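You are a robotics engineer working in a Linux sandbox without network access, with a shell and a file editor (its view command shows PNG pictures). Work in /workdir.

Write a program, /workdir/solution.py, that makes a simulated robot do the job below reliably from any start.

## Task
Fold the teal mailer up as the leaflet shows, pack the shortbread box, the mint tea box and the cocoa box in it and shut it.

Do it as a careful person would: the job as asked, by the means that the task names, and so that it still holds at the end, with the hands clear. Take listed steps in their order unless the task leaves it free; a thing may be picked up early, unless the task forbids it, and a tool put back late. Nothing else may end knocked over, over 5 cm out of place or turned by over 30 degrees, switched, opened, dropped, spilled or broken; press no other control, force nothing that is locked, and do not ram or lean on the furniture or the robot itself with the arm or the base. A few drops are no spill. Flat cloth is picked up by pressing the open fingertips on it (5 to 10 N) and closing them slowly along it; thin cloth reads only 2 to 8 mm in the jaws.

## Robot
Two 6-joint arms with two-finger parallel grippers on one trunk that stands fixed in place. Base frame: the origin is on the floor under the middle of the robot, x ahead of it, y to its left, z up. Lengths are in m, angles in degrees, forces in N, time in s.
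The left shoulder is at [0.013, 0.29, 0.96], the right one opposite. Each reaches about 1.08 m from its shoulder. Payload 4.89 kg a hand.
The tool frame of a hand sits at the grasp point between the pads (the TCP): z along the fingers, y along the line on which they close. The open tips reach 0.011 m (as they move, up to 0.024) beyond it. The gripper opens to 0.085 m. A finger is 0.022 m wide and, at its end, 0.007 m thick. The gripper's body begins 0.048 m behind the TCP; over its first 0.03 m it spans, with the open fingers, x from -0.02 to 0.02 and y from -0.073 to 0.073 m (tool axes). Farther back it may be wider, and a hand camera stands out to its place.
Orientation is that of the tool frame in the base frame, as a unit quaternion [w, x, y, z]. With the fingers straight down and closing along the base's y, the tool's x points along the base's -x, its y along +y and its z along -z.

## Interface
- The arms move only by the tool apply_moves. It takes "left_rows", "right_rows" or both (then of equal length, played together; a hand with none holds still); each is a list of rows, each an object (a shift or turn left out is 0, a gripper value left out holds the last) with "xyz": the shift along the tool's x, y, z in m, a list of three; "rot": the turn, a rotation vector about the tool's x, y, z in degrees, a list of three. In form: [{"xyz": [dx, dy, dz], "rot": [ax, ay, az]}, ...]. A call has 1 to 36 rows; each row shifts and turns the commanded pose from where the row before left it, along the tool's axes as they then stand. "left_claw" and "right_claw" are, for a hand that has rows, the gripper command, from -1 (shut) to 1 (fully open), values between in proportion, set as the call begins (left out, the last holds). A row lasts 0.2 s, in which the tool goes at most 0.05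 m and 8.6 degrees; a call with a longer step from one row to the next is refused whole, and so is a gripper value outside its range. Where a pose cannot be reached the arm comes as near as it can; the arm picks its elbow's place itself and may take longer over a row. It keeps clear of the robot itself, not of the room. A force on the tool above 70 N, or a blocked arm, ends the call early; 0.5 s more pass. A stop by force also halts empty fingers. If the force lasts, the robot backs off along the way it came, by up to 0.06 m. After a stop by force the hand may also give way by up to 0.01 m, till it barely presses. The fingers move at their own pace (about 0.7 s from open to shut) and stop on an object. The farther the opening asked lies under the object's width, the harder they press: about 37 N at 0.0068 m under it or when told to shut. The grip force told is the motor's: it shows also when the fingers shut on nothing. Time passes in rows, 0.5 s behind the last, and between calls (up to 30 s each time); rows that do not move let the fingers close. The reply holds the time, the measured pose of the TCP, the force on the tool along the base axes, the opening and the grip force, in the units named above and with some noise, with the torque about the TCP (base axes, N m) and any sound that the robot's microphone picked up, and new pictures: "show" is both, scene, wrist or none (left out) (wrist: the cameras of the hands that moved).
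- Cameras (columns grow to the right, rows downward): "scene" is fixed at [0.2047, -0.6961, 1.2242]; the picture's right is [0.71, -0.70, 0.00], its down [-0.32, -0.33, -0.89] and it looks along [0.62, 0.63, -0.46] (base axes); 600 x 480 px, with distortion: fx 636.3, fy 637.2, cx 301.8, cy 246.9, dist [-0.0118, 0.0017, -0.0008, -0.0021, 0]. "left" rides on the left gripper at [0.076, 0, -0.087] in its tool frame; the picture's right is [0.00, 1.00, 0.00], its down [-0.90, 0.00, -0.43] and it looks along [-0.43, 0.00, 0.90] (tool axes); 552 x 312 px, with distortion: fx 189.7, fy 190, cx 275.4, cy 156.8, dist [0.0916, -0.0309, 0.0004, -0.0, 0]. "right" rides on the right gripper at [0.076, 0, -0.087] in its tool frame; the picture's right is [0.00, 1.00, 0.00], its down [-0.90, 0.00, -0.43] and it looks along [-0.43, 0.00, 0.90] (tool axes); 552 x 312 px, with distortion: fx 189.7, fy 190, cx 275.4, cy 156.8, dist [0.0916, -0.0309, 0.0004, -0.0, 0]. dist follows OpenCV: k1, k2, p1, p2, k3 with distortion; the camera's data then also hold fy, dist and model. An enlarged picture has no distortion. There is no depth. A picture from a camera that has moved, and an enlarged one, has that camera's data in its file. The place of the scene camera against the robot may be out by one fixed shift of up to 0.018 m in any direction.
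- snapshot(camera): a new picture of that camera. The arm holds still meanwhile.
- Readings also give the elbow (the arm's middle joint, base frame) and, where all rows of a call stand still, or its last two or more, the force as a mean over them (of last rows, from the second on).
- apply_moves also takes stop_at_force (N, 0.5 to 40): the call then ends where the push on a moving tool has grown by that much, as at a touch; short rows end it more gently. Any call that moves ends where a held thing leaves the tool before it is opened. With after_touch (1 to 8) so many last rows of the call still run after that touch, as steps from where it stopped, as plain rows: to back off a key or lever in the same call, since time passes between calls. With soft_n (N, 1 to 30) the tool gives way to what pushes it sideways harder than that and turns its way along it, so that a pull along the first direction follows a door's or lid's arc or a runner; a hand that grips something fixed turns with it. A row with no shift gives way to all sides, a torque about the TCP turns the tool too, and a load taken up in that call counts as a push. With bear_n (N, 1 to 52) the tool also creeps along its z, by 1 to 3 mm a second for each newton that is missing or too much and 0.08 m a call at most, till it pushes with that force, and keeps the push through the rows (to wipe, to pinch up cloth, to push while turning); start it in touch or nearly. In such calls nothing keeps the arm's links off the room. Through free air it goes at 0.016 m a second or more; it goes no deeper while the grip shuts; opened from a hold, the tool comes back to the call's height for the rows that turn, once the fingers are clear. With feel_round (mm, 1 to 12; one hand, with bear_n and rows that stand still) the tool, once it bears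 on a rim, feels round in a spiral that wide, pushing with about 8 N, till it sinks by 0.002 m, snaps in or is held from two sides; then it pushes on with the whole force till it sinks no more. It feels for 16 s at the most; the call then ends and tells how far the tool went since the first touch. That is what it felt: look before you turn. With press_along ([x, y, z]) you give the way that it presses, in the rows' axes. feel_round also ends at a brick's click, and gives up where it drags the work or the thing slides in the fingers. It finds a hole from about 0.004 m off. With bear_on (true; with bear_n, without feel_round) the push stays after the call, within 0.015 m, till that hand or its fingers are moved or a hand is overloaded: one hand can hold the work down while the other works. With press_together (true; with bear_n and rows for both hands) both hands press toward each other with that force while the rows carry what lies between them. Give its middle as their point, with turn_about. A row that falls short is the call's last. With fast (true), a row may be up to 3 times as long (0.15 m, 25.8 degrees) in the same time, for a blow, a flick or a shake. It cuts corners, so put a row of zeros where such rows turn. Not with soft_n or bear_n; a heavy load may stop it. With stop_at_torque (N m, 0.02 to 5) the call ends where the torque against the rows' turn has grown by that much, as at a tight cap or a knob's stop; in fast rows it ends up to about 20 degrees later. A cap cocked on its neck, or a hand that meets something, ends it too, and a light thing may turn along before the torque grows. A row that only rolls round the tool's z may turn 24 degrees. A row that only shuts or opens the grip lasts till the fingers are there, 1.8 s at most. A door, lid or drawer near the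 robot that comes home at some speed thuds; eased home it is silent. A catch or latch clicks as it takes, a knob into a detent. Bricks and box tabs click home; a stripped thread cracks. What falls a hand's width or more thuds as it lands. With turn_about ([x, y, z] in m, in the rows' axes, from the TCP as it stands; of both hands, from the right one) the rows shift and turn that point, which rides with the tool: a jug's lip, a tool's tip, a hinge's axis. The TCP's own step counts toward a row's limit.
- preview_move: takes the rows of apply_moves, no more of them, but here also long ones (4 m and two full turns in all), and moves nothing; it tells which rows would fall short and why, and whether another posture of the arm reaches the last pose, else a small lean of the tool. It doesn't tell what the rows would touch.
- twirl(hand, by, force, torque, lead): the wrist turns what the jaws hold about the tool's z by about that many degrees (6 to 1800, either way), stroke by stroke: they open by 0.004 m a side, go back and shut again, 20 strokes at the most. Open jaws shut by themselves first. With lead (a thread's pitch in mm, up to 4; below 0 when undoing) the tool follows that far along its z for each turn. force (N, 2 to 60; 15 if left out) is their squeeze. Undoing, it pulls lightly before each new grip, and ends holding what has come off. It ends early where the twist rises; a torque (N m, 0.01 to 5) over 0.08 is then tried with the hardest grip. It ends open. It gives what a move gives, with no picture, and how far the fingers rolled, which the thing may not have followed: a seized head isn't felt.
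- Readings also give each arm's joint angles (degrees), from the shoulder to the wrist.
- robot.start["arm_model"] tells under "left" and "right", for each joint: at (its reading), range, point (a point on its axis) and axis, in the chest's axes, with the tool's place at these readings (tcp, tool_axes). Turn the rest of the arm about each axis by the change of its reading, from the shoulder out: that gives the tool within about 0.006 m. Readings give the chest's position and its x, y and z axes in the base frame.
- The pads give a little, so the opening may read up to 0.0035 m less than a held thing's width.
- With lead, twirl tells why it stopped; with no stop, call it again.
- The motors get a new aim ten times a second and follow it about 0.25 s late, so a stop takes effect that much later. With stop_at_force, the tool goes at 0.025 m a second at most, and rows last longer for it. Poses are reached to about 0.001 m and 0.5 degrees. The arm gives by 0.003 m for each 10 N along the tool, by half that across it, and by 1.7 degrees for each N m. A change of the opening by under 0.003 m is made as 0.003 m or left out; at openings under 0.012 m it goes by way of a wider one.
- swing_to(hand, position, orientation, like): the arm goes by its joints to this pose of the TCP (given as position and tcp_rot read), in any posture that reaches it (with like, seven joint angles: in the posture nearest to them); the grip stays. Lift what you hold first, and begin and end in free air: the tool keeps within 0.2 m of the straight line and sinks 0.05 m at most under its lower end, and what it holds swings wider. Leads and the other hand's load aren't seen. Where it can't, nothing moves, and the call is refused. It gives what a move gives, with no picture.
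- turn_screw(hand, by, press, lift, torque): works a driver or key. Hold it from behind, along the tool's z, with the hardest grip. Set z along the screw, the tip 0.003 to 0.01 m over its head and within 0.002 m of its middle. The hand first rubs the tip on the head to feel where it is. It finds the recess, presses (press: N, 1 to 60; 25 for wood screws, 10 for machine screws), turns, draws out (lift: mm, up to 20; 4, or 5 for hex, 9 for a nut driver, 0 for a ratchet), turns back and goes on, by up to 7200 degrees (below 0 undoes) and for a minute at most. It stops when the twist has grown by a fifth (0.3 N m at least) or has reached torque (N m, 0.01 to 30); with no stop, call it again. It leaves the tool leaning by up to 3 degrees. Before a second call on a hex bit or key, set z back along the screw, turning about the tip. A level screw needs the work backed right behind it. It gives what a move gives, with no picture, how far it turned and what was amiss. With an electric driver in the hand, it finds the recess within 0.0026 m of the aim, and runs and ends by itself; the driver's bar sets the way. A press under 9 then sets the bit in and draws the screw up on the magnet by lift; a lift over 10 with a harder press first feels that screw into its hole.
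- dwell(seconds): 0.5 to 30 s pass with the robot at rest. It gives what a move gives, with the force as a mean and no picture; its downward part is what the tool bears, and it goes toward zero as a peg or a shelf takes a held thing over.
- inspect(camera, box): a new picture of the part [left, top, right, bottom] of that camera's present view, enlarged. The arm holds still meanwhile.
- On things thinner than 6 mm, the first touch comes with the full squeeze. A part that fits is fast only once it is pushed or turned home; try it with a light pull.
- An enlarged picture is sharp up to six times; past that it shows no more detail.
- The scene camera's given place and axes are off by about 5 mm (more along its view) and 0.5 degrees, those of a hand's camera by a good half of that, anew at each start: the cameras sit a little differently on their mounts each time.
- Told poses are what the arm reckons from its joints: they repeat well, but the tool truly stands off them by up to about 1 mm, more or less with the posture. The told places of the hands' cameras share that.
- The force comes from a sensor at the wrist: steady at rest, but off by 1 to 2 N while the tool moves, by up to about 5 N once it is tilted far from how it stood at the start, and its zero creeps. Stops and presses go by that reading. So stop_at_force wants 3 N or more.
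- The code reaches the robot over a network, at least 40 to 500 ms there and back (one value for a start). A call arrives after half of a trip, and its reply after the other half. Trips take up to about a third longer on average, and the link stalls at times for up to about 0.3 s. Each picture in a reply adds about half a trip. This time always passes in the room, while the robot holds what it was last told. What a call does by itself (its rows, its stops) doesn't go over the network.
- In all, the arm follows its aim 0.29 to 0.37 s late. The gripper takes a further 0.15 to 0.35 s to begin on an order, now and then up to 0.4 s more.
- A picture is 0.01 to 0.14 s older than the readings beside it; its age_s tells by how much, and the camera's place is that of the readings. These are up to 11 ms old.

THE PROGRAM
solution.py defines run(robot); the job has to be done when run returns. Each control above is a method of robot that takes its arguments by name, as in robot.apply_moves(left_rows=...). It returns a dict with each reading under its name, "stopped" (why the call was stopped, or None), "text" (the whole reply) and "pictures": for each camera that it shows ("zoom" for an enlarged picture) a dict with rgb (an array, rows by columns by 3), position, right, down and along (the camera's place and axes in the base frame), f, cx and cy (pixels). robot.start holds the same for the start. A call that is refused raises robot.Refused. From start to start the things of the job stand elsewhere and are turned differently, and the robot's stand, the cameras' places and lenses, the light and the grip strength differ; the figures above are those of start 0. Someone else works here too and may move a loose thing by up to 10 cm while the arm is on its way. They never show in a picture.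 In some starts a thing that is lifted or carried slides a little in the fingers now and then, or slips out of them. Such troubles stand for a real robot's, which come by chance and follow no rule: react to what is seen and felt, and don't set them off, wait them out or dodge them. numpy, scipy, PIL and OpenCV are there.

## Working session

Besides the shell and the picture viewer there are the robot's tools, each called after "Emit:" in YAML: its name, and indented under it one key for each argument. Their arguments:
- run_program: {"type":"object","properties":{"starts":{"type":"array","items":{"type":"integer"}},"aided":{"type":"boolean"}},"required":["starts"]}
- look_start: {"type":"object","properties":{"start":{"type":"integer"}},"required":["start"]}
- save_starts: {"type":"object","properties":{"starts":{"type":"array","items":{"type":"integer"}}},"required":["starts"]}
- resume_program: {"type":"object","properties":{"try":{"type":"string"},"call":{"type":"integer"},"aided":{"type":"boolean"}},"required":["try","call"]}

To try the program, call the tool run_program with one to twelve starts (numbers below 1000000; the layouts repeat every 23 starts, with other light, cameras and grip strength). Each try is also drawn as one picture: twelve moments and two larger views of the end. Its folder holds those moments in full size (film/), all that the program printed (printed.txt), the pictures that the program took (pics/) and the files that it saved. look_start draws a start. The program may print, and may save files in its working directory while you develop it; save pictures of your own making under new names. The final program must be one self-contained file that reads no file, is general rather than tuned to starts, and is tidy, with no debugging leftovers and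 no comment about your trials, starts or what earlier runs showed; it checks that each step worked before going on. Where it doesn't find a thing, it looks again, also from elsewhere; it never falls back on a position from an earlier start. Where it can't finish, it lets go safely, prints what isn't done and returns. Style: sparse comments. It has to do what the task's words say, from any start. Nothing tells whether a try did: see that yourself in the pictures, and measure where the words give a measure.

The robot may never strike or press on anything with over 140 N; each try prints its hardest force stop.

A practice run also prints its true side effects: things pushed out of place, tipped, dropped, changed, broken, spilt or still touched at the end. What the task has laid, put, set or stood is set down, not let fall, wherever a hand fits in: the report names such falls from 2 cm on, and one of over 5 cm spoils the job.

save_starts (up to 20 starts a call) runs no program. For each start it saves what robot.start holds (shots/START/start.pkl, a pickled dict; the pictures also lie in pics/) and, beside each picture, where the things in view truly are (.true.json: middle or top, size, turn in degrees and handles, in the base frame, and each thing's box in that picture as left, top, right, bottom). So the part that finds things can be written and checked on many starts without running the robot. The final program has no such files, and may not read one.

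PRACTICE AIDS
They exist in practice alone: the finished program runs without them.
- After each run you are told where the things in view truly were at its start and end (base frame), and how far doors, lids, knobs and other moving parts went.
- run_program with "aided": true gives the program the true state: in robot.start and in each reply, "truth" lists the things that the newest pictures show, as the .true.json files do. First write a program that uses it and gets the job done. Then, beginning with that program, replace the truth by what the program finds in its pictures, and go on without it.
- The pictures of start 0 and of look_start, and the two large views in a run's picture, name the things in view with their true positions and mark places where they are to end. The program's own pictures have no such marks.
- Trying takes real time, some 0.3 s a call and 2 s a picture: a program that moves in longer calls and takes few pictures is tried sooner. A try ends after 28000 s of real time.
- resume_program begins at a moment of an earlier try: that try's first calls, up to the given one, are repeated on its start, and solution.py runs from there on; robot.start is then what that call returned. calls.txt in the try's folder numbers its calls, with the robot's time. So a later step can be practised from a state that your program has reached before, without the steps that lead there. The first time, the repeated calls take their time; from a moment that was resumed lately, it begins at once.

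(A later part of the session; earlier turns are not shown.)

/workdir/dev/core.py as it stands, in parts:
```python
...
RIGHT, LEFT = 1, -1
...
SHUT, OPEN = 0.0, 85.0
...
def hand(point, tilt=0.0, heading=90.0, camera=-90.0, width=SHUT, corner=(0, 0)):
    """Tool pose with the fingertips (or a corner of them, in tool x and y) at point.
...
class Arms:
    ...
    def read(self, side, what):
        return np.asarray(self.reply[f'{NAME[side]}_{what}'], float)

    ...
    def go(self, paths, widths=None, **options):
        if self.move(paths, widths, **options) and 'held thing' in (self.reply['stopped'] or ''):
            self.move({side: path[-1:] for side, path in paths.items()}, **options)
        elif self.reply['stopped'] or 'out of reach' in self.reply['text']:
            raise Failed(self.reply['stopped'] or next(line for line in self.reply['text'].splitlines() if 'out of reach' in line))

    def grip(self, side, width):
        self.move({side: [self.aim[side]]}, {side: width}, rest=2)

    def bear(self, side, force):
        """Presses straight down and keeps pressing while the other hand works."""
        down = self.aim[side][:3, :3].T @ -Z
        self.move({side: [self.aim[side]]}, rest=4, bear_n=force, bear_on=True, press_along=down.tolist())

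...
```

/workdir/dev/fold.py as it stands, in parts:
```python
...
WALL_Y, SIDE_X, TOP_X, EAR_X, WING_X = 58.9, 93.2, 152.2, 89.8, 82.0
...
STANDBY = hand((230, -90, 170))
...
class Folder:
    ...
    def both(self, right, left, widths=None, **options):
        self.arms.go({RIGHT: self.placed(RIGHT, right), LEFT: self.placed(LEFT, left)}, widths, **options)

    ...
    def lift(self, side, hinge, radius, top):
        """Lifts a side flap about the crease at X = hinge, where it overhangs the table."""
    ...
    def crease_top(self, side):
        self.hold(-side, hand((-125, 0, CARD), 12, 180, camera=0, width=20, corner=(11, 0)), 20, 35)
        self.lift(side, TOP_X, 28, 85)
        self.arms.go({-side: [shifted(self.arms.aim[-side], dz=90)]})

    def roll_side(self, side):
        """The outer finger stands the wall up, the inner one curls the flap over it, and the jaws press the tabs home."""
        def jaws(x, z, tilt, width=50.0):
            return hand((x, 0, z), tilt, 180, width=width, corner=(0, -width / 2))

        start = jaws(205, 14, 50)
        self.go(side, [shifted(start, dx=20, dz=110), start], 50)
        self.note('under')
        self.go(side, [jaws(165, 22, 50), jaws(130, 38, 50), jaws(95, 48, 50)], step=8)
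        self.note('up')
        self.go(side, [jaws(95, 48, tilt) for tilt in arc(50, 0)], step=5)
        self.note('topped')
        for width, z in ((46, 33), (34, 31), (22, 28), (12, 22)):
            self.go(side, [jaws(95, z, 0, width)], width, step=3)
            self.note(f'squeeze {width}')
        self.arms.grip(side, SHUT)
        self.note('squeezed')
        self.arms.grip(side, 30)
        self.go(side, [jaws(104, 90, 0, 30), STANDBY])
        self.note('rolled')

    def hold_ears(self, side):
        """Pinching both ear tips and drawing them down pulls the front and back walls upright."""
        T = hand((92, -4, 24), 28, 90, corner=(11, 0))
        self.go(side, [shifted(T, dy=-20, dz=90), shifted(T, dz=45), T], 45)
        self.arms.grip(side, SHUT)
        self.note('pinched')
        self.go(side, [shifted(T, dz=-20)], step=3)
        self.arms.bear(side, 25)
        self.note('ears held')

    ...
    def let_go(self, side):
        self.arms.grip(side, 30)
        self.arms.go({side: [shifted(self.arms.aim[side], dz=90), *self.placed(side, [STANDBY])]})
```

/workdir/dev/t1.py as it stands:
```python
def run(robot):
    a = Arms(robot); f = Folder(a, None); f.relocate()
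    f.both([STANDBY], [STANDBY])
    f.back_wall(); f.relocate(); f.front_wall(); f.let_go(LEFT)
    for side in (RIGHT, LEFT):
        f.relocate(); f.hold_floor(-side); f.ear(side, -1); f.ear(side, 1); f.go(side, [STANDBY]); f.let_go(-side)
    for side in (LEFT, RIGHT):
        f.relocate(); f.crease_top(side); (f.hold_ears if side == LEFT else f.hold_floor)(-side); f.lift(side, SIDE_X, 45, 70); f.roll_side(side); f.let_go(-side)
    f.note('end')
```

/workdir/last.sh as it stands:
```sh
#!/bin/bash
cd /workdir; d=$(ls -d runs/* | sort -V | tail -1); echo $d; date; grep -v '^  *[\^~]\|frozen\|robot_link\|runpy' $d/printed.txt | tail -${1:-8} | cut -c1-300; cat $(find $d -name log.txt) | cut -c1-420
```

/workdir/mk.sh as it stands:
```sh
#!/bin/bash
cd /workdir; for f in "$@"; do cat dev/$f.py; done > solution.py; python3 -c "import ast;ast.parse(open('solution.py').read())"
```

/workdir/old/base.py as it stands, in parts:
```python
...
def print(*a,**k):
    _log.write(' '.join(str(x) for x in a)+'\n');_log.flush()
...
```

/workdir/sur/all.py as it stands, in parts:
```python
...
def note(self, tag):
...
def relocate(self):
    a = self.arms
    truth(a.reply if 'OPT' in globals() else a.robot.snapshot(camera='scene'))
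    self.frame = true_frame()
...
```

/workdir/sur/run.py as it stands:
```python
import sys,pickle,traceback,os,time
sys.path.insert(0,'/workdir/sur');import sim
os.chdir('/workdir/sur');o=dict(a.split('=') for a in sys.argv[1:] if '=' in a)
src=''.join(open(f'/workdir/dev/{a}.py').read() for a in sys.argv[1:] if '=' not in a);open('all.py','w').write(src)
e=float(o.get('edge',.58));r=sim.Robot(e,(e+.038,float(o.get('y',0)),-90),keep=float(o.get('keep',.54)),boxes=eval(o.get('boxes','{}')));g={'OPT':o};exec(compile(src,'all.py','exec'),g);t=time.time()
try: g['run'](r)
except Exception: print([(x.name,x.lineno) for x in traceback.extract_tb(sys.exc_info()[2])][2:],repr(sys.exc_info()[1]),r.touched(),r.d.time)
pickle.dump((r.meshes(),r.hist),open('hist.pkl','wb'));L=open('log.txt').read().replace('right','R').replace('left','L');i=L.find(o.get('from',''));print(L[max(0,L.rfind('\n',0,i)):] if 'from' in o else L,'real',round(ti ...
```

```bash
cd /workdir; ./last.sh
```

```text
runs/021_start19
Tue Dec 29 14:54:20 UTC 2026
 237.2 lift over   off [ 0. -0.] 0.0 tilt 0 | bw=73 fw=75 lbe=83 lfe=84 liw=9 lwt=75 rbe=82 rfe=83 rlw?17 | L [-2.  2.  0.] 0 R [ 2. -6. 34.] 21 
 241.7 lift        off [ 0. -0.] 0.0 tilt 0 | bw=73 fw=75 lbe=83 lfe=84 lwt=41 rbe=82 rfe=83 rlw?17 | L [1. 0. 1.] 0 R [ 2. -5. 34.] 21 
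 251.6 pinched     off [-2. -0.] 0.0 tilt 0 | bw=73 fw=75 lbe?83 lfe?84 lwt=41 rbe=86 rfe=86 rlw=17 | L [1. 0. 1.] 0 R [ 2. -1. -0.] 3 
 256.7 ears held   off [-1.  2.] 0.0 tilt 0 | bw=92 fw=92 lbe?83 lfe?84 lwt=41 rbe=88 rfe=88 rlw=17 | L [1. 0. 1.] 0 R [-1. -4. 21.] 3 
 266.8 lift over   off [-1.  4.] -1.0 tilt 2 | bw?92 fw=92 lbe?83 lfe=89 low=66 lwt=41 rbe=88 rfe=88 rlw=17 row=2 | L [-2.  0. -1.] 0 R [ 0. -3. 26.] 3 
 271.1 lift        off [-1.  4.] -1.0 tilt 0 | bw=91 fw=92 lbe?83 lfe?89 low?66 lwt=41 rbe=88 rfe=88 rlw=17 | L [-0.  1.  1.] 0 R [-0. -3. 25.] 3 
 274.7 under       off [-1.  3.] 0.0 tilt 0 | bw=91 fw=92 lbe?83 lfe?89 low=34 lwt=41 rbe=88 rfe=88 rlw=17 | L [-1.  1.  0.] 50 R [-1. -2. 24.] 3 
 279.6 up          off [-0.  3.] 0.0 tilt 0 | bw?91 fw?92 lbe=90 lfe=90 liw=3 low=89 lwt=52 rbe=88 rfe=88 rlw?17 | L [-2. -0.  0.] 50 R [-0. -2. 25.] 3 
 283.4 topped      off [-0.  3.] 0.0 tilt 0 | bw?91 fw=92 lbe=90 lfe=90 liw=37 low=90 lwt=72 rbe=88 rfe=88 rlw?17 | L [-3.  2.  3.] 50 R [-1. -3. 24.] 3 
 286.3 squeeze 46  off [-0.  3.] 0.0 tilt 0 | bw?91 fw=91 lbe=90 lfe=90 liw=50 low=90 lwt=80 rbe=88 rfe=88 rlw?17 | L [-3.  1.  4.] 45 R [ 1. -3. 24.] 3 
 290.5 squeeze 34  off [-0.  3.] 0.0 tilt 0 | bw?91 fw=91 lbe=90 lfe=90 liw=50 low=90 lwt=90 rbe=88 rfe=88 rlw?17 | L [0. 0. 1.] 34 R [ 1. -2. 24.] 3 
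 293.4 squeeze 22  off [-0.  3.] 0.0 tilt 0 | bw?91 fw?91 lbe=90 lfe=90 liw=59 low=90 lwt=98 rbe=88 rfe=88 rlw?17 | L [-1. -0.  2.] 22 R [ 0. -3. 25.] 3 
 295.7 squeeze 12  off [-0.  3.] 0.0 tilt 0 | bw?91 fw?91 lbe=90 lfe=90 liw=68 low=89 lwt=94 rbe=88 rfe=88 rlw?17 | L [ 6. -2. 13.] 20 R [-0. -2. 25.] 3 
 298.0 squeezed    off [-0.  3.] 0.0 tilt 0 | bw?91 fw?91 lbe=90 lfe=90 liw=71 low=89 lwt=92 rbe=88 rfe=88 rlw?17 | L [ 5. -2. 11.] 20 R [-0. -2. 24.] 3 
 304.3 rolled      off [-0.  3.] 0.0 tilt 0 | bw=91 fw=91 lbe=88 lfe=88 liw?71 low?89 lwt?92 rbe=89 rfe=88 rlw=17 | L [-0.  2.  0.] 30 R [ 0. -2. 24.] 3 
 334.5 lift over   off [1. 0.] 0.0 tilt 0 | bw=76 fw=80 lbe=83 lfe=84 liw?41 low?51 lwt?56 rbe=82 rfe=83 riw=10 rlw=17 rwt=74 | L [-8. -4. 34.] 22 R [ 5. -2. -1.] 0 
 339.9 lift        off [1. 0.] 0.0 tilt 0 | bw=76 fw=80 lbe=83 lfe=84 liw?41 low?51 lwt?56 rbe=82 rfe=83 rlw=17 rwt=40 | L [-7. -3. 34.] 21 R [ 2. -1. -1.] 0 
 359.0 lift over   off [1. 2.] 1.0 tilt 0 | bw=75 fw=79 lbe=83 lfe=84 liw=41 low=51 lwt=56 rbe?82 rfe=84 rlw?17 row=70 rwt=40 | L [-1. -2. 30.] 21 R [ 3. -6. -3.] 0 
 363.3 lift        off [1. 2.] 1.0 tilt 0 | bw=75 fw=79 lbe=83 lfe=84 liw=41 low=51 lwt=56 rbe=82 rfe=83 rlw?17 row?70 rwt?40 | L [-1. -1. 29.] 21 R [ 1. -2. -1.] 0 
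 367.0 under       off [1. 2.] 1.0 tilt 0 | bw=75 fw=79 lbe=83 lfe=84 liw=41 low=51 lwt=56 rbe?82 rfe=83 rlw?17 row=37 rwt=40 | L [-1. -2. 30.] 21 R [ 0. -1.  0.] 50 
 371.9 up          off [1. 2.] 1.0 tilt 0 | bw=75 fw=78 lbe=83 lfe=84 liw=41 low=51 lwt?56 rbe=92 rfe=89 riw=4 rlw?17 row=88 rwt=51 | L [-1. -1. 29.] 21 R [ 2. -0. -1.] 50 
 375.7 topped      off [1. 2.] 1.0 tilt 0 | bw=76 fw=79 lbe=83 lfe=84 liw=41 low=51 lwt?56 rbe=102 rfe=106 riw=56 rlw?17 row=93 rwt=52 | L [-1. -1. 30.] 21 R [0. 1. 4.] 50 
 378.6 squeeze 46  off [1. 2.] 1.0 tilt 0 | bw=76 fw=79 lbe=83 lfe=84 liw=41 low=51 lwt?56 rbe=95 rfe=94 riw=84 rlw?17 row=91 rwt=45 | L [-1. -1. 29.] 20 R [-0.  1.  3.] 46 
 382.3 squeeze 34  off [1. 2.] 1.0 tilt 0 | bw=76 fw=79 lbe=83 lfe=84 liw=41 low=51 lwt?56 rbe=90 rfe=90 riw=100 rlw?17 row=89 rwt=41 | L [-1. -1. 29.] 20 R [2. 1. 5.] 35 
 385.2 squeeze 22  off [1. 2.] 1.0 tilt 0 | bw=78 fw=79 lbe=83 lfe=84 liw=41 low=51 lwt?56 rbe=89 rfe=89 riw=111 rlw?17 row=89 rwt=40 | L [-0. -1. 29.] 20 R [-6. -1. 10.] 27 
 387.6 squeeze 12  off [1. 2.] 1.0 tilt 0 | bw=79 fw=79 lbe=83 lfe=84 liw=41 low=51 lwt?56 rbe=89 rfe=89 riw=115 rlw?17 row=90 rwt=46 | L [-0. -1. 29.] 20 R [-14.  -2.  15.] 22 
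 390.6 squeezed    off [1. 2.] 1.0 tilt 0 | bw=81 fw=81 lbe=83 lfe=84 liw=41 low=51 lwt?56 rbe=90 rfe=90 riw=118 rlw?17 row=90 rwt=55 | L [-0. -1. 29.] 20 R [-6. -1.  8.] 16 
 397.8 rolled      off [1. 2.] 1.0 tilt 0 | bw=77 fw=80 lbe=83 lfe=84 liw=41 low=51 lwt=56 rbe=82 rfe=83 riw=71 rlw?17 row?90 rwt?55 | L [-0. -1. 30.] 20 R [-1.  0. -0.] 30 
 405.9 end         off [-0.  2.] 1.0 tilt 0 | bw?77 fw?80 lbe?83 lfe=84 liw=41 low=51 lwt=56 rbe=82 rfe=83 riw=71 rlw=17 row=52 rwt=40 | L [ 0.  2. -0.] 29 R [-0.  1.  0.] 30 
```

```bash
cd /workdir; awk '$2>255 && $2<306' runs/021_start19/calls.txt | cut -c1-60 | paste -sd'|'; cat > dev/t3.py <<'E'
def run(robot):
    a = Arms(robot); f = Folder(a, None); f.relocate(); side = LEFT
    def jaws(x, z, tilt, width=50.0):
        return hand((x, 0, z), tilt, 180, width=width, corner=(0, -width / 2))
    f.go(side, [jaws(95, 11, 0, 34)], step=3); f.note('low')
    a.grip(side, 26); f.go(side, [jaws(95, 11, 0, 26)], step=3); f.note('26')
    f.go(side, [jaws(95, 11, 0, 14)], SHUT, step=3, rest=4); f.note('shut')
    f.go(side, [jaws(95, 11, 8, 12)], step=3); f.note('tilt 8')
    f.go(side, [jaws(95, 6, 0, 10)], step=2); f.note('down')
    a.grip(side, 30); f.note('open')
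    f.go(side, [jaws(104, 90, 0, 30), STANDBY]); f.let_go(RIGHT); f.note('end')
E
./mk.sh core fold dbg t3
```

```text
111 256.7 s apply_moves|112 257.1 s snapshot|113 259.9 s apply_moves|114 263.9 s apply_moves|115 266.8 s dwell|116 267.2 s snapshot|117 271.1 s apply_moves|118 271.5 s snapshot|119 274.7 s apply_moves|120 275.2 s snapshot|121 279.6 s apply_moves|122 280.0 s snapshot|123 283.4 s apply_moves|124 283.9 s snapshot|125 286.3 s apply_moves|126 286.7 s snapshot|127 289.2 s apply_moves|128 290.5 s apply_moves|129 291.0 s snapshot|130 293.4 s apply_moves|131 293.8 s snapshot|132 295.7 s apply_moves|133 296.2 s snapshot|134 298.0 s apply_moves|135 298.5 s snapshot|136 301.7 s apply_moves|137 304.3 s apply_moves|138 304.8 s snapshot
```

Emit:
resume_program:
  try: "021_start19"
  call: 128
  aided: true

```text
start 19: the program ran to its end; ended at 325 s after 20 calls; force stops 0; side effects: none; picture: runs/022_start19/film.png
truly, at the start (base frame, m): teal mailer middle [0.722, -0.105, 0.741], turned -92.0 degrees; shortbread box middle [0.722, -0.377, 0.755], turned -18.0 degrees; teal mailer inside top [0.726, -0.106, 0.743], turned -92.0 degrees; mint tea box middle [0.832, 0.192, 0.758], turned 29.0 degrees; cocoa box middle [0.965, -0.348, 0.757], turned -90.0 degrees; teal mailer right inner wall middle [0.714, -0.293, 0.741], turned to 0.0 degrees (shut 90.0, open 0.0); teal mailer right wall top middle [0.716, -0.261, 0.741], turned to 0.0 degrees (shut 90.0, open 0.0); teal mailer right front ear middle [0.63, -0.218, 0.741], turned to -0.0 degrees (shut 90.0, open 0.0); teal mailer right outer wall middle [0.717, -0.228, 0.741], turned to -0.0 degrees (shut 90.0, open 0.0); teal mailer left front ear middle [0.64, 0.014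, 0.741], turned to -0.0 degrees (shut 90.0, open 0.0); teal mailer left inner wall middle [0.73, 0.083, 0.741], turned to 0.0 degrees (shut 90.0, open 0.0); teal mailer left wall top middle [0.729, 0.05, 0.741], turned to 0.0 degrees (shut 90.0, open 0.0); teal mailer right back ear middle [0.804, -0.225, 0.741], turned to 0.0 degrees (shut 90.0, open 0.0); teal mailer left outer wall middle [0.727, 0.018, 0.741], turned to -0.0 degrees (shut 90.0, open 0.0); teal mailer front wall middle [0.634, -0.102, 0.741], turned to 0.0 degrees (shut 90.0, open 0.0); teal mailer right lid wing middle [0.894, -0.216, 0.741], turned to 0.0 degrees (shut 90.0, open 0.0)
truly, at the end (base frame, m): teal mailer middle [0.601, -0.061, 0.741], turned -92.0 degrees; shortbread box middle [0.722, -0.377, 0.755], turned -18.0 degrees; teal mailer inside top [0.605, -0.061, 0.743], turned -92.0 degrees; mint tea box middle [0.832, 0.192, 0.758], turned 29.0 degrees; cocoa box middle [0.965, -0.348, 0.757], turned -90.0 degrees; teal mailer right lid wing middle [0.647, -0.166, 0.859], turned to 17.1 degrees (shut 90.0, open 0.0); teal mailer left lid wing middle [0.661, 0.04, 0.859], turned to 0.0 degrees (shut 90.0, open 0.0); teal mailer left wall top middle [0.604, 0.029, 0.801], turned to 80.7 degrees (shut 90.0, open 0.0); teal mailer right inner wall middle [0.593, -0.249, 0.742], turned to -0.0 degrees (shut 90.0, open 0.0); teal mailer left front ear middle [0.572, 0.03, 0.769], turned to 89.5 degrees (shut 90.0, open 0.0); teal mailer right front ear middle [0.565, -0.153, 0.769], turned to 82.8 degrees (shut 90.0, open 0.0); teal mailer right wall top middle [0.595, -0.217, 0.742], turned to 0.0 degrees (shut 90.0, open 0.0); teal mailer left outer wall middle [0.604, 0.032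, 0.771], turned to 89.6 degrees (shut 90.0, open 0.0); teal mailer left inner wall middle [0.604, 0.025, 0.773], turned to 98.5 degrees (shut 90.0, open 0.0); teal mailer right outer wall middle [0.596, -0.184, 0.741], turned to -0.0 degrees (shut 90.0, open 0.0); teal mailer left back ear middle [0.636, 0.027, 0.769], turned to 89.5 degrees (shut 90.0, open 0.0)
truly, parts that move: teal mailer right inner wall turns from 90 (shut) to 0 (open) degrees: 0 at the start, 0 to 0 on the way, -0 at the end; teal mailer right wall top turns from 90 (shut) to 0 (open) degrees: 0 at the start, 0 to 0 on the way, 0 at the end; teal mailer right front ear turns from 90 (shut) to 0 (open) degrees: -0 at the start, -0 to 88.7 on the way, 82.8 at the end; teal mailer right outer wall turns from 90 (shut) to 0 (open) degrees: -0 at the start, -0 to 2 on the way, -0 at the end; teal mailer left front ear turns from 90 (shut) to 0 (open) degrees: -0 at the start, -0 to 90 on the way, 89.5 at the end; teal mailer left inner wall turns from 90 (shut) to 0 (open) degrees: 0 at the start, 0 to 110.4 on the way, 98.5 at the end; teal mailer left wall top turns from 90 (shut) to 0 (open) degrees: 0 at the start, 0 to 98.2 on the way, 80.7 at the end; teal mailer right back ear turns from 90 (shut) to 0 (open) degrees: 0 at the start, 0 to 88.8 on the way, 82.7 at the end
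```

```bash
cd /workdir; ./last.sh
```

```text
runs/022_start19
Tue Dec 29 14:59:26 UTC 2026
 293.7 low         off [ 0. -0.] 0.0 tilt 0 | bw=91 fw=91 lbe=90 lfe=90 liw=54 low=90 lwt=98 rbe=88 rfe=88 | L [-0.  1.  2.] 34 R [ 0. -2. 25.] 3 
 298.6 26          off [ 0. -0.] 0.0 tilt 0 | bw?91 fw=91 lbe=90 lfe=90 liw=63 low=89 lwt=98 rbe=89 rfe=88 | L [ 3.  2. -0.] 26 R [ 2. -3. 25.] 3 
 303.0 shut        off [1. 1.] 0.0 tilt 0 | bw?91 fw?91 lbe=90 lfe=90 liw=109 low=90 lwt=71 rbe=89 rfe=89 | L [-14.   1.   6.] 9 R [ 4. -2. 25.] 3 
 305.9 tilt 8      off [1. 0.] 0.0 tilt 0 | bw?91 fw?91 lbe=90 lfe=90 liw=110 low=90 lwt=70 rbe=89 rfe=89 | L [-3.  2.  3.] 13 R [ 4. -2. 22.] 3 
 308.2 down        off [1. 0.] 0.0 tilt 0 | bw?91 fw?91 lbe=90 lfe=90 liw=100 low=90 lwt=81 rbe=89 rfe=89 | L [-3. -2. 16.] 10 R [ 3. -1. 22.] 3 heard: click, click 
 311.7 open        off [1. 0.] 0.0 tilt 0 | bw?91 fw?91 lbe=90 lfe=90 liw=98 low=90 lwt=81 rbe=89 rfe=89 | L [0. 1. 0.] 30 R [ 2. -1. 26.] 3 
 324.5 end         off [1. 0.] 0.0 tilt 0 | bw?91 fw?91 lbe=90 lfe=90 liw=98 low=90 lwt=81 rbe?89 rfe=83 rlw=17 | L [-0.  1.  0.] 30 R [-1.  0. -1.] 29 
```

```bash
cd /workdir; ls runs/*/pics | head -30; find runs -name '*zoom*' | head; python3 -c "
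import cv2
i=cv2.imread('shots/19/pics/000_scene.png');print(i.shape)
cv2.imwrite('v/m.png',cv2.resize(i[100:330,330:600],None,fx=4,fy=4,interpolation=cv2.INTER_CUBIC))"
```

```text
runs/002_start4/pics:
000_left.json
000_left.png
000_right.json
000_right.png
000_scene.json
000_scene.png
001_zoom.json
001_zoom.png
002_zoom.json
002_zoom.png
003_zoom.json
003_zoom.png
004_zoom.json
004_zoom.png
005_zoom.json
005_zoom.png
006_zoom.json
006_zoom.png
007_zoom.json
007_zoom.png
008_zoom.json
008_zoom.png
009_zoom.json
009_zoom.png
010_zoom.json
010_zoom.png

runs/003_start19/pics:
000_left.json
runs/003_start19/pics/011_zoom.png
runs/003_start19/pics/021_zoom.png
runs/003_start19/pics/007_zoom.json
runs/003_start19/pics/024_zoom.json
runs/003_start19/pics/012_zoom.json
runs/003_start19/pics/004_zoom.png
runs/003_start19/pics/013_zoom.json
runs/003_start19/pics/017_zoom.json
runs/003_start19/pics/005_zoom.png
runs/003_start19/pics/023_zoom.png
(480, 600, 3)
```

```bash
cd /workdir; python3 -c "
import cv2,glob,numpy as np
F=sorted(glob.glob('runs/002_start4/pics/*_zoom.png'))
I=[cv2.resize(cv2.imread(f),(380,330),interpolation=cv2.INTER_AREA) for f in F[:9]]
I+=[I[0]*0]*(-len(I)%3)
cv2.imwrite('v/m.png',np.vstack([np.hstack(I[i:i+3]) for i in range(0,len(I),3)]))"
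```

```text
(no output)
```

View /workdir/v/m.png

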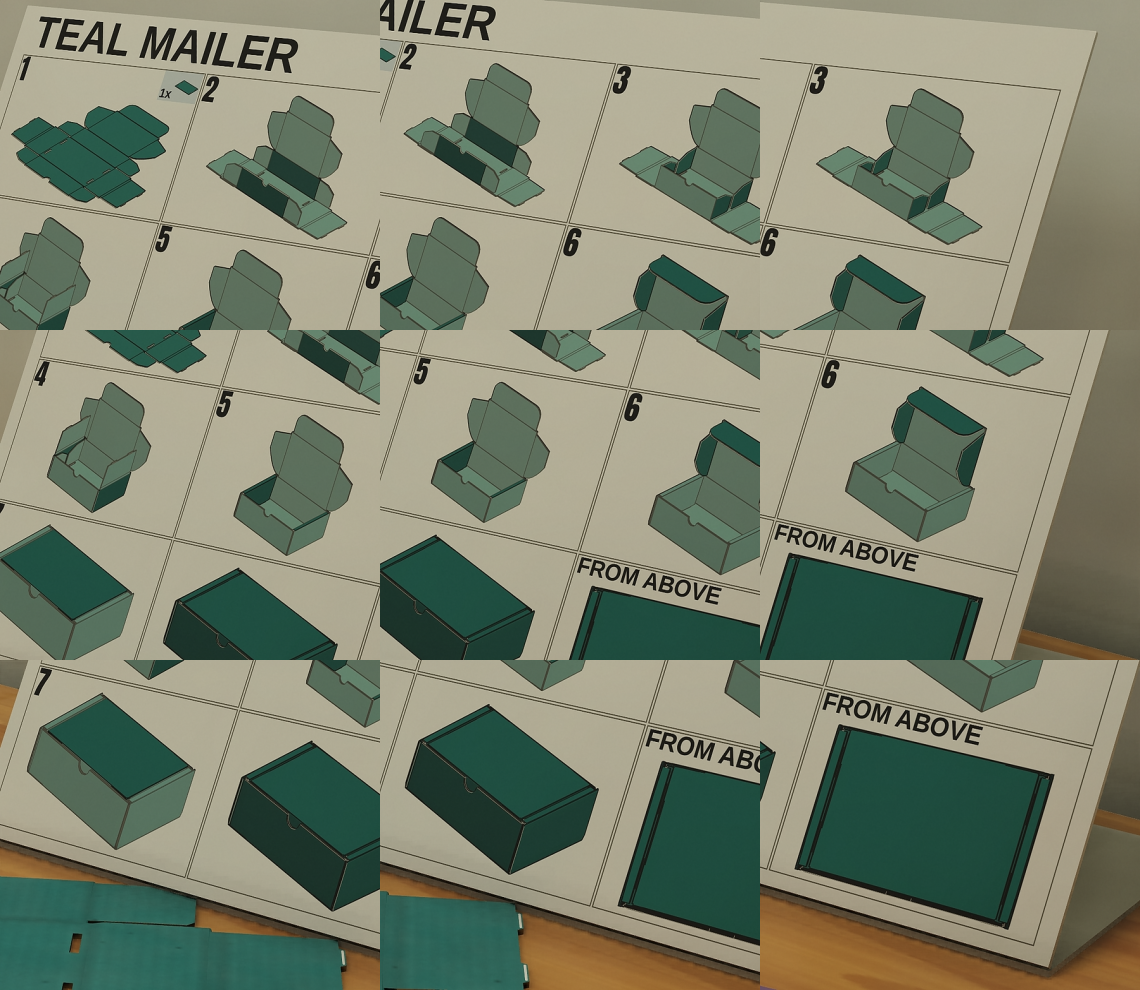

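```bash
cd /workdir; python3 - <<'E'
s=open('dev/fold.py').read()
a=s.index("        for width, z in ((46, 33), (34, 31)"); b=s.index('    def hold_ears')
new='''        for width, z in ((46, 33), (35, 28), (35, 11), (24, 11)):
            self.go(side, [jaws(95, z, 0, width)], width, step=3)
        self.note('low')
        self.go(side, [jaws(95, 11, 0, 11)], SHUT, step=3, rest=4)
        self.note('squeezed')
        self.go(side, [jaws(95, 5, 0, 11)], step=2)
        self.note('down')
        self.arms.grip(side, 15)
        self.go(side, [jaws(95, 25, 0, 11)], step=10)
        self.arms.grip(side, SHUT)
        self.go(side, [jaws(95, 8, 0, 11)], step=3)
        self.note('down 2')
        self.arms.bear(side, 20)

'''
s=s[:a]+new+s[b:]
open('dev/fold.py','w').write(s)
E
cat > dev/t2.py <<'E'
def run(robot):
    a = Arms(robot); f = Folder(a, None); f.relocate()
    for side in (LEFT, RIGHT):
        f.relocate(); f.crease_top(side); f.both([STANDBY], [STANDBY])
    f.relocate(); f.hold_ears(RIGHT); f.lift(LEFT, SIDE_X, 45, 70); f.roll_side(LEFT); f.let_go(RIGHT)
    f.lift(RIGHT, SIDE_X, 45, 70); f.roll_side(RIGHT); f.let_go(LEFT); f.let_go(RIGHT)
    f.note('end')
E
python3 - <<'E'
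s=open('/workdir/dev/t1.py').read()
a=s.index("    for side in (LEFT, RIGHT)")
t=open('/workdir/dev/t2.py').read()
open('/workdir/dev/t1.py','w').write(s[:a]+t[t.index("    for side in"):])
E
python3 sur/run.py core fold dbg t1 from="lift over" | cut -c1-200 | tail -22; python3 sur/kin.py core fold dbg t1; ./mk.sh core fold dbg t2
```

```text
[('roll_side', 309), ('go', 211), ('go', 176)] Failed('force over 70 N') [right:pad1~right front ear 20] [right:pad-1~right front ear 10] [right:pad1~right back ear 11] [right:pad-1~right back ear 17]

 147.9 lift over   off [1. 1.] 0.3 tilt 0.0 | bw=73 fw=73 lbe=83 lfe=83 liw=11 lwt=75 rbe=82 rfe=83 rlw=8 | L [-4. -1.  0.] 0 R [-2. -0. 37.] 20 [R:pad1~L outer wall 20] [R:pad-1~L outer wall 23] [L:p
 151.2 lift        off [ 0. -0.] -0.3 tilt 0.0 | bw=70 fw=74 lbe=83 lfe=83 liw=7 lwt=42 rbe=82 rfe=83 rlw=8 | L [0. 0. 0.] 0 R [-7.  0. 38.] 20 [R:pad1~L outer wall 23] [R:pad-1~L outer wall 41] [L:pa
 170.7 lift over   off [-0.  0.] -0.1 tilt 0.0 | bw=71 fw=73 lbe=82 lfe=83 liw=4 lwt=40 rbe=82 rfe=82 riw=13 rlw=8 rwt=74 | L [ 1. -0. 35.] 20 R [ 3. -1. -1.] 0 [R:pad1~L outer wall 16] [R:pad-1~L out
 174.0 lift        off [-0.  1.] -0.1 tilt 0.0 | bw=69 fw=74 lbe=82 lfe=83 liw=3 lwt=40 rbe=82 rfe=82 riw=6 rlw=8 rwt=41 | L [ 5.  1. 44.] 20 R [0. 0. 0.] 0 [L:pad1~R outer wall 31] [L:pad-1~R outer w
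 180.8 pinched     off [2. 0.] 0.0 tilt 0.0 | bw=69 fw=73 lbe=82 lfe=83 liw=3 lwt=40 rbe=90 rfe=90 riw=5 rlw=7 rwt=40 | L [0. 0. 0.] 20 R [0. 0. 1.] 3 [L:pad1~R outer wall 7] [L:pad-1~R outer wall 7] 
 185.2 ears held   off [2. 0.] -0.1 tilt 0.0 | bw=89 fw=88 lbe=82 lfe=83 liw=2 lwt=39 rbe=90 rfe=90 riw=4 rlw=7 rwt=40 | L [0. 0. 0.] 20 R [-2.  1. 24.] 3 [R:pad1~R front ear 16] [R:pad-1~R front ear 
 193.4 lift over   off [2. 1.] -0.4 tilt 0.1 | bw=88 fw=88 lbe=88 lfe=88 liw=2 low=75 lwt=37 rbe=90 rfe=90 riw=3 rlw=7 rwt=40 | L [-2. -0.  0.] 0 R [-1.  1. 25.] 3 [R:pad1~R front ear 18] [R:pad-1~R f
 196.5 lift        off [2. 0.] -0.3 tilt 0.0 | bw=88 fw=88 lbe=85 lfe=85 liw=2 low=42 lwt=37 rbe=90 rfe=90 riw=3 rlw=7 rwt=40 | L [0. 0. 0.] 0 R [-1.  1. 25.] 3 [R:pad1~R front ear 9] [R:pad-1~R front
 199.0 under       off [2. 0.] -0.2 tilt 0.0 | bw=88 fw=88 lbe=85 lfe=85 low=42 lwt=37 rbe=90 rfe=90 riw=3 rlw=7 rwt=40 | L [0. 0. 0.] 50 R [-1.  1. 25.] 3 [R:pad1~R front ear 6] [R:pad-1~R front ear 
 202.7 up          off [2. 0.] -0.1 tilt 0.0 | bw=88 fw=88 lbe=89 lfe=89 liw=2 low=87 lwt=54 rbe=90 rfe=90 riw=3 rlw=7 rwt=39 | L [-1.  0.  1.] 50 R [ 0.  0. 25.] 3 [R:pad1~R front ear 6] [R:pad-1~R f
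 205.4 topped      off [2. 0.] -0.1 tilt 0.0 | bw=88 fw=88 lbe=90 lfe=90 liw=10 low=90 lwt=97 rbe=90 rfe=90 riw=2 rlw=7 rwt=39 | L [-0.  0.  2.] 50 R [ 0.  0. 25.] 3 [R:pad1~R front ear 7] [R:pad-1~R 
 210.6 low         off [2. 0.] -0.1 tilt 0.0 | bw=88 fw=88 lbe=90 lfe=90 liw=68 low=90 lwt=98 rbe=90 rfe=90 riw=2 rlw=7 rwt=39 | L [ 2. -0. -0.] 24 R [ 0.  0. 25.] 3 [R:pad1~R front ear 7] [R:pad-1~R 
 real 21
(5, 'front over') q3-6 ['75..142', '119..216', '90..112', '2..34'] arms -5 stand 19 table 99 BAD
(6, 'front') q3-6 ['77..139', '121..203', '90..110', '2..28'] arms -5 stand 79 table 99 BAD
(18, 'lift') q3-6 ['62..161', '126..245', '71..80', '-57..8'] arms 72 stand 18 table 101 BAD
(19, 'pinched') q3-6 ['59..161', '118..231', '71..100', '-57..19'] arms 147 stand 90 table 113 BAD
```

Emit:
resume_program:
  try: "020_start19"
  call: 93
  aided: true

```text
start 19: the program ran to its end; ended at 425 s after 99 calls; force stops 0; side effects: none; picture: runs/023_start19/film.png
truly, at the start (base frame, m): teal mailer middle [0.722, -0.105, 0.741], turned -92.0 degrees; shortbread box middle [0.722, -0.377, 0.755], turned -18.0 degrees; teal mailer inside top [0.726, -0.106, 0.743], turned -92.0 degrees; mint tea box middle [0.832, 0.192, 0.758], turned 29.0 degrees; cocoa box middle [0.965, -0.348, 0.757], turned -90.0 degrees; teal mailer right inner wall middle [0.714, -0.293, 0.741], turned to 0.0 degrees (shut 90.0, open 0.0); teal mailer right wall top middle [0.716, -0.261, 0.741], turned to 0.0 degrees (shut 90.0, open 0.0); teal mailer right front ear middle [0.63, -0.218, 0.741], turned to -0.0 degrees (shut 90.0, open 0.0); teal mailer right outer wall middle [0.717, -0.228, 0.741], turned to -0.0 degrees (shut 90.0, open 0.0); teal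 mailer left front ear middle [0.64, 0.014, 0.741], turned to -0.0 degrees (shut 90.0, open 0.0); teal mailer left inner wall middle [0.73, 0.083, 0.741], turned to 0.0 degrees (shut 90.0, open 0.0); teal mailer left wall top middle [0.729, 0.05, 0.741], turned to 0.0 degrees (shut 90.0, open 0.0); teal mailer right back ear middle [0.804, -0.225, 0.741], turned to 0.0 degrees (shut 90.0, open 0.0); teal mailer left outer wall middle [0.727, 0.018, 0.741], turned to -0.0 degrees (shut 90.0, open 0.0); teal mailer front wall middle [0.634, -0.102, 0.741], turned to 0.0 degrees (shut 90.0, open 0.0); teal mailer right lid wing middle [0.894, -0.216, 0.741], turned to 0.0 degrees (shut 90.0, open 0.0)
truly, at the end (base frame, m): teal mailer middle [0.608, -0.049, 0.741], turned -90.0 degrees; shortbread box middle [0.722, -0.377, 0.755], turned -18.0 degrees; teal mailer inside top [0.612, -0.049, 0.743], turned -90.0 degrees; mint tea box middle [0.832, 0.192, 0.758], turned 29.0 degrees; cocoa box middle [0.965, -0.348, 0.757], turned -90.0 degrees; teal mailer left wall top middle [0.607, 0.041, 0.801], turned to 74.1 degrees (shut 90.0, open 0.0); teal mailer left lid wing middle [0.682, 0.055, 0.858], turned to 0.0 degrees (shut 90.0, open 0.0); teal mailer left front ear middle [0.574, 0.041, 0.77], turned to 89.5 degrees (shut 90.0, open 0.0); teal mailer left outer wall middle [0.607, 0.045, 0.771], turned to 89.7 degrees (shut 90.0, open 0.0); teal mailer right wall top middle [0.608, -0.139, 0.801], turned to 76.8 degrees (shut 90.0, open 0.0); teal mailer left inner wall middle [0.607, 0.038, 0.773], turned to 104.9 degrees (shut 90.0, open 0.0); teal mailer right lid wing middle [0.662, -0.136, 0.861], turned to 75.7 degrees (shut 90.0, open 0.0); teal mailer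 right front ear middle [0.575, -0.139, 0.77], turned to 89.5 degrees (shut 90.0, open 0.0); teal mailer right outer wall middle [0.608, -0.142, 0.771], turned to 89.6 degrees (shut 90.0, open 0.0); teal mailer left back ear middle [0.643, 0.042, 0.773], turned to 89.5 degrees (shut 90.0, open 0.0); teal mailer right inner wall middle [0.608, -0.135, 0.773], turned to 102.3 degrees (shut 90.0, open 0.0)
truly, parts that move: teal mailer right inner wall turns from 90 (shut) to 0 (open) degrees: 0 at the start, -5.5 to 109.6 on the way, 102.3 at the end; teal mailer right wall top turns from 90 (shut) to 0 (open) degrees: 0 at the start, 0 to 92.3 on the way, 76.8 at the end; teal mailer right front ear turns from 90 (shut) to 0 (open) degrees: -0 at the start, -0 to 90.1 on the way, 89.5 at the end; teal mailer right outer wall turns from 90 (shut) to 0 (open) degrees: -0 at the start, -0 to 90.4 on the way, 89.6 at the end; teal mailer left front ear turns from 90 (shut) to 0 (open) degrees: -0 at the start, -0 to 89.9 on the way, 89.5 at the end; teal mailer left inner wall turns from 90 (shut) to 0 (open) degrees: 0 at the start, 0 to 112.5 on the way, 104.9 at the end; teal mailer left wall top turns from 90 (shut) to 0 (open) degrees: 0 at the start, 0 to 75.6 on the way, 74.1 at the end; teal mailer right back ear turns from 90 (shut) to 0 (open) degrees: 0 at the start, 0 to 90.1 on the way, 89.5 at the end
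```

```bash
cd /workdir; ./last.sh
```

```text
runs/023_start19
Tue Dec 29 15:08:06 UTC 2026
 237.2 lift over   off [ 0. -0.] 0.0 tilt 0 | bw=73 fw=75 lbe=83 lfe=84 liw=10 lwt=76 rbe=82 rfe=83 rlw?17 | L [-3.  2. -1.] 0 R [ 2. -6. 34.] 21 
 241.7 lift        off [ 0. -0.] 0.0 tilt 0 | bw=73 fw=75 lbe=83 lfe=84 lwt=41 rbe=82 rfe=83 rlw?17 | L [1. 0. 1.] 0 R [ 3. -5. 34.] 21 
 268.4 lift over   off [ 0. -0.] 0.0 tilt 0 | bw=73 fw=75 lbe=83 lfe=84 lwt?41 rbe=82 rfe=83 riw=10 rlw=17 rwt=75 | L [-6. -3. 34.] 21 R [ 5. -2. -1.] 0 
 272.9 lift        off [ 0. -0.] 0.0 tilt 0 | bw=73 fw=75 lbe=83 lfe=84 lwt?41 rbe=82 rfe=83 rlw=17 rwt=41 | L [-6. -2. 34.] 21 R [ 1. -2. -1.] 0 
 285.9 pinched     off [-2. -0.] 1.0 tilt 0 | bw=73 fw=75 lbe=83 lfe=84 lwt?41 rbe=85 rfe=85 rlw=17 rwt=41 | L [-0.  1.  1.] 20 R [ 1. -1.  0.] 3 
 291.0 ears held   off [-2.  1.] 0.0 tilt 1 | bw=92 fw=92 lbe=83 lfe=84 lwt?41 rbe=87 rfe=88 rlw=17 rwt=41 | L [-1.  1.  1.] 20 R [-2. -7. 22.] 4 
 302.1 lift over   off [-1.  4.] -1.0 tilt 2 | bw?92 fw=92 lbe?83 lfe=89 low=67 lwt=41 rbe=88 rfe=88 rlw=17 row=2 rwt=41 | L [-2.  1. -1.] 0 R [ 1. -2. 24.] 3 
 306.4 lift        off [-1.  4.] -1.0 tilt 1 | bw=91 fw=92 lbe?83 lfe?89 low?67 lwt=41 rbe=88 rfe=88 rlw=17 rwt=41 | L [-0.  1.  0.] 0 R [ 1. -0. 26.] 3 
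 310.2 under       off [-1.  4.] -1.0 tilt 0 | bw=91 fw=92 lbe?83 lfe?89 low=35 lwt=41 rbe=88 rfe=88 rlw=17 rwt=41 | L [-1.  0.  0.] 50 R [ 1. -3. 27.] 3 
 315.0 up          off [-1.  4.] -1.0 tilt 0 | bw?91 fw?92 lbe=90 lfe=90 liw=3 low=90 lwt=51 rbe=88 rfe=88 rlw?17 rwt=41 | L [-3.  2. -1.] 50 R [ 1. -3. 26.] 3 
 319.0 topped      off [-1.  4.] 0.0 tilt 0 | bw?91 fw?92 lbe=90 lfe=90 liw=38 low=90 lwt=71 rbe=88 rfe=88 rlw?17 rwt=41 | L [-4.  2.  5.] 50 R [ 1. -2. 25.] 3 
 331.2 low         off [-0.  3.] 0.0 tilt 0 | bw?91 fw=91 lbe=90 lfe=90 liw=91 low=89 lwt=72 rbe=88 rfe=88 rlw?17 rwt=41 | L [-3.  0.  1.] 25 R [ 1. -1. 24.] 3 
 334.2 squeezed    off [-0.  3.] 0.0 tilt 0 | bw?91 fw?91 lbe=90 lfe=90 liw=111 low=90 lwt=69 rbe=88 rfe=88 rlw?17 rwt=41 | L [-2.  1. -0.] 9 R [ 2. -1. 23.] 3 
 336.4 down        off [-0.  3.] 0.0 tilt 0 | bw?91 fw=91 lbe=90 lfe=90 liw=111 low=90 lwt=69 rbe=88 rfe=88 rlw?17 rwt=41 | L [-3. -1. 13.] 9 R [ 2. -0. 25.] 3 
 345.6 down 2      off [-0.  3.] 0.0 tilt 0 | bw?91 fw?91 lbe=90 lfe=90 liw=112 low=90 lwt=68 rbe=88 rfe=88 rlw?17 rwt=41 | L [-3. -4. 21.] 9 R [ 1. -0. 23.] 3 
 369.0 lift over   off [1. 7.] 0.0 tilt 2 | bw?91 fw=90 lbe=90 lfe=90 liw=110 low=90 lwt=70 rbe?88 rfe=88 riw=-3 rlw?17 row=62 rwt=20 | L [-5. -1. 22.] 10 R [ 5. -2. -3.] 0 
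 373.2 lift        off [1. 7.] 0.0 tilt 0 | bw=89 fw=90 lbe=90 lfe=90 liw=109 low=90 lwt=71 rbe?88 rfe=84 rlw?17 row?62 rwt?20 | L [-2.  2. 20.] 9 R [ 2. -2. -0.] 0 
 377.0 under       off [1. 7.] 0.0 tilt 0 | bw=89 fw=90 lbe=90 lfe=90 liw=109 low=90 lwt=71 rbe?88 rfe=84 rlw?17 row=32 rwt=33 | L [-1.  2. 20.] 9 R [ 0. -0. -0.] 50 
 383.2 up          off [-0.  7.] 0.0 tilt 1 | bw?89 fw?90 lbe=90 lfe=90 liw=108 low=90 lwt=72 rbe=90 rfe=90 riw=-6 rlw=114 row=90 rwt=22 | L [-5.  1. 21.] 9 R [ 6. -2.  1.] 52 
 387.1 topped      off [-0.  7.] 0.0 tilt 0 | bw?89 fw?90 lbe=90 lfe=90 liw=108 low=90 lwt=73 rbe=90 rfe=90 riw=10 rlw=129 row=90 rwt=77 | L [-4.  2. 19.] 9 R [ 8. -1.  7.] 52 
 398.7 low         off [-0.  7.] 0.0 tilt 0 | bw?89 fw=89 lbe=90 lfe=90 liw=106 low=90 lwt=74 rbe=89 rfe=89 riw=82 rlw?129 row=89 rwt=81 | L [-3.  2. 20.] 9 R [0. 1. 0.] 25 
 401.8 squeezed    off [-0.  7.] 0.0 tilt 0 | bw?89 fw=89 lbe=90 lfe=90 liw=106 low=90 lwt=74 rbe=90 rfe=90 riw=110 rlw?129 row=90 rwt=71 | L [-4.  3. 19.] 9 R [ 2. -1.  0.] 9 
 404.2 down        off [-0.  7.] 0.0 tilt 0 | bw?89 fw=89 lbe=90 lfe=90 liw=106 low=90 lwt=74 rbe=90 rfe=90 riw=109 rlw?129 row=90 rwt=71 | L [-4.  3. 19.] 9 R [ 3. -4. 14.] 9 
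 412.6 down 2      off [-0.  6.] 0.0 tilt 0 | bw?89 fw?89 lbe=90 lfe=90 liw=105 low=90 lwt=75 rbe=90 rfe=90 riw=105 rlw=107 row=90 rwt=76 | L [-3.  4. 19.] 9 R [ 5. -7. 23.] 9 
 424.4 end         off [-11.  10.] 2.0 tilt 0 | bw?89 fw?89 lbe=90 lfe=90 liw=105 low=90 lwt=74 rbe?90 rfe=90 riw=102 rlw=76 row=90 rwt=77 | L [ 0.  2. -0.] 30 R [-0.  1. -1.] 30 
```

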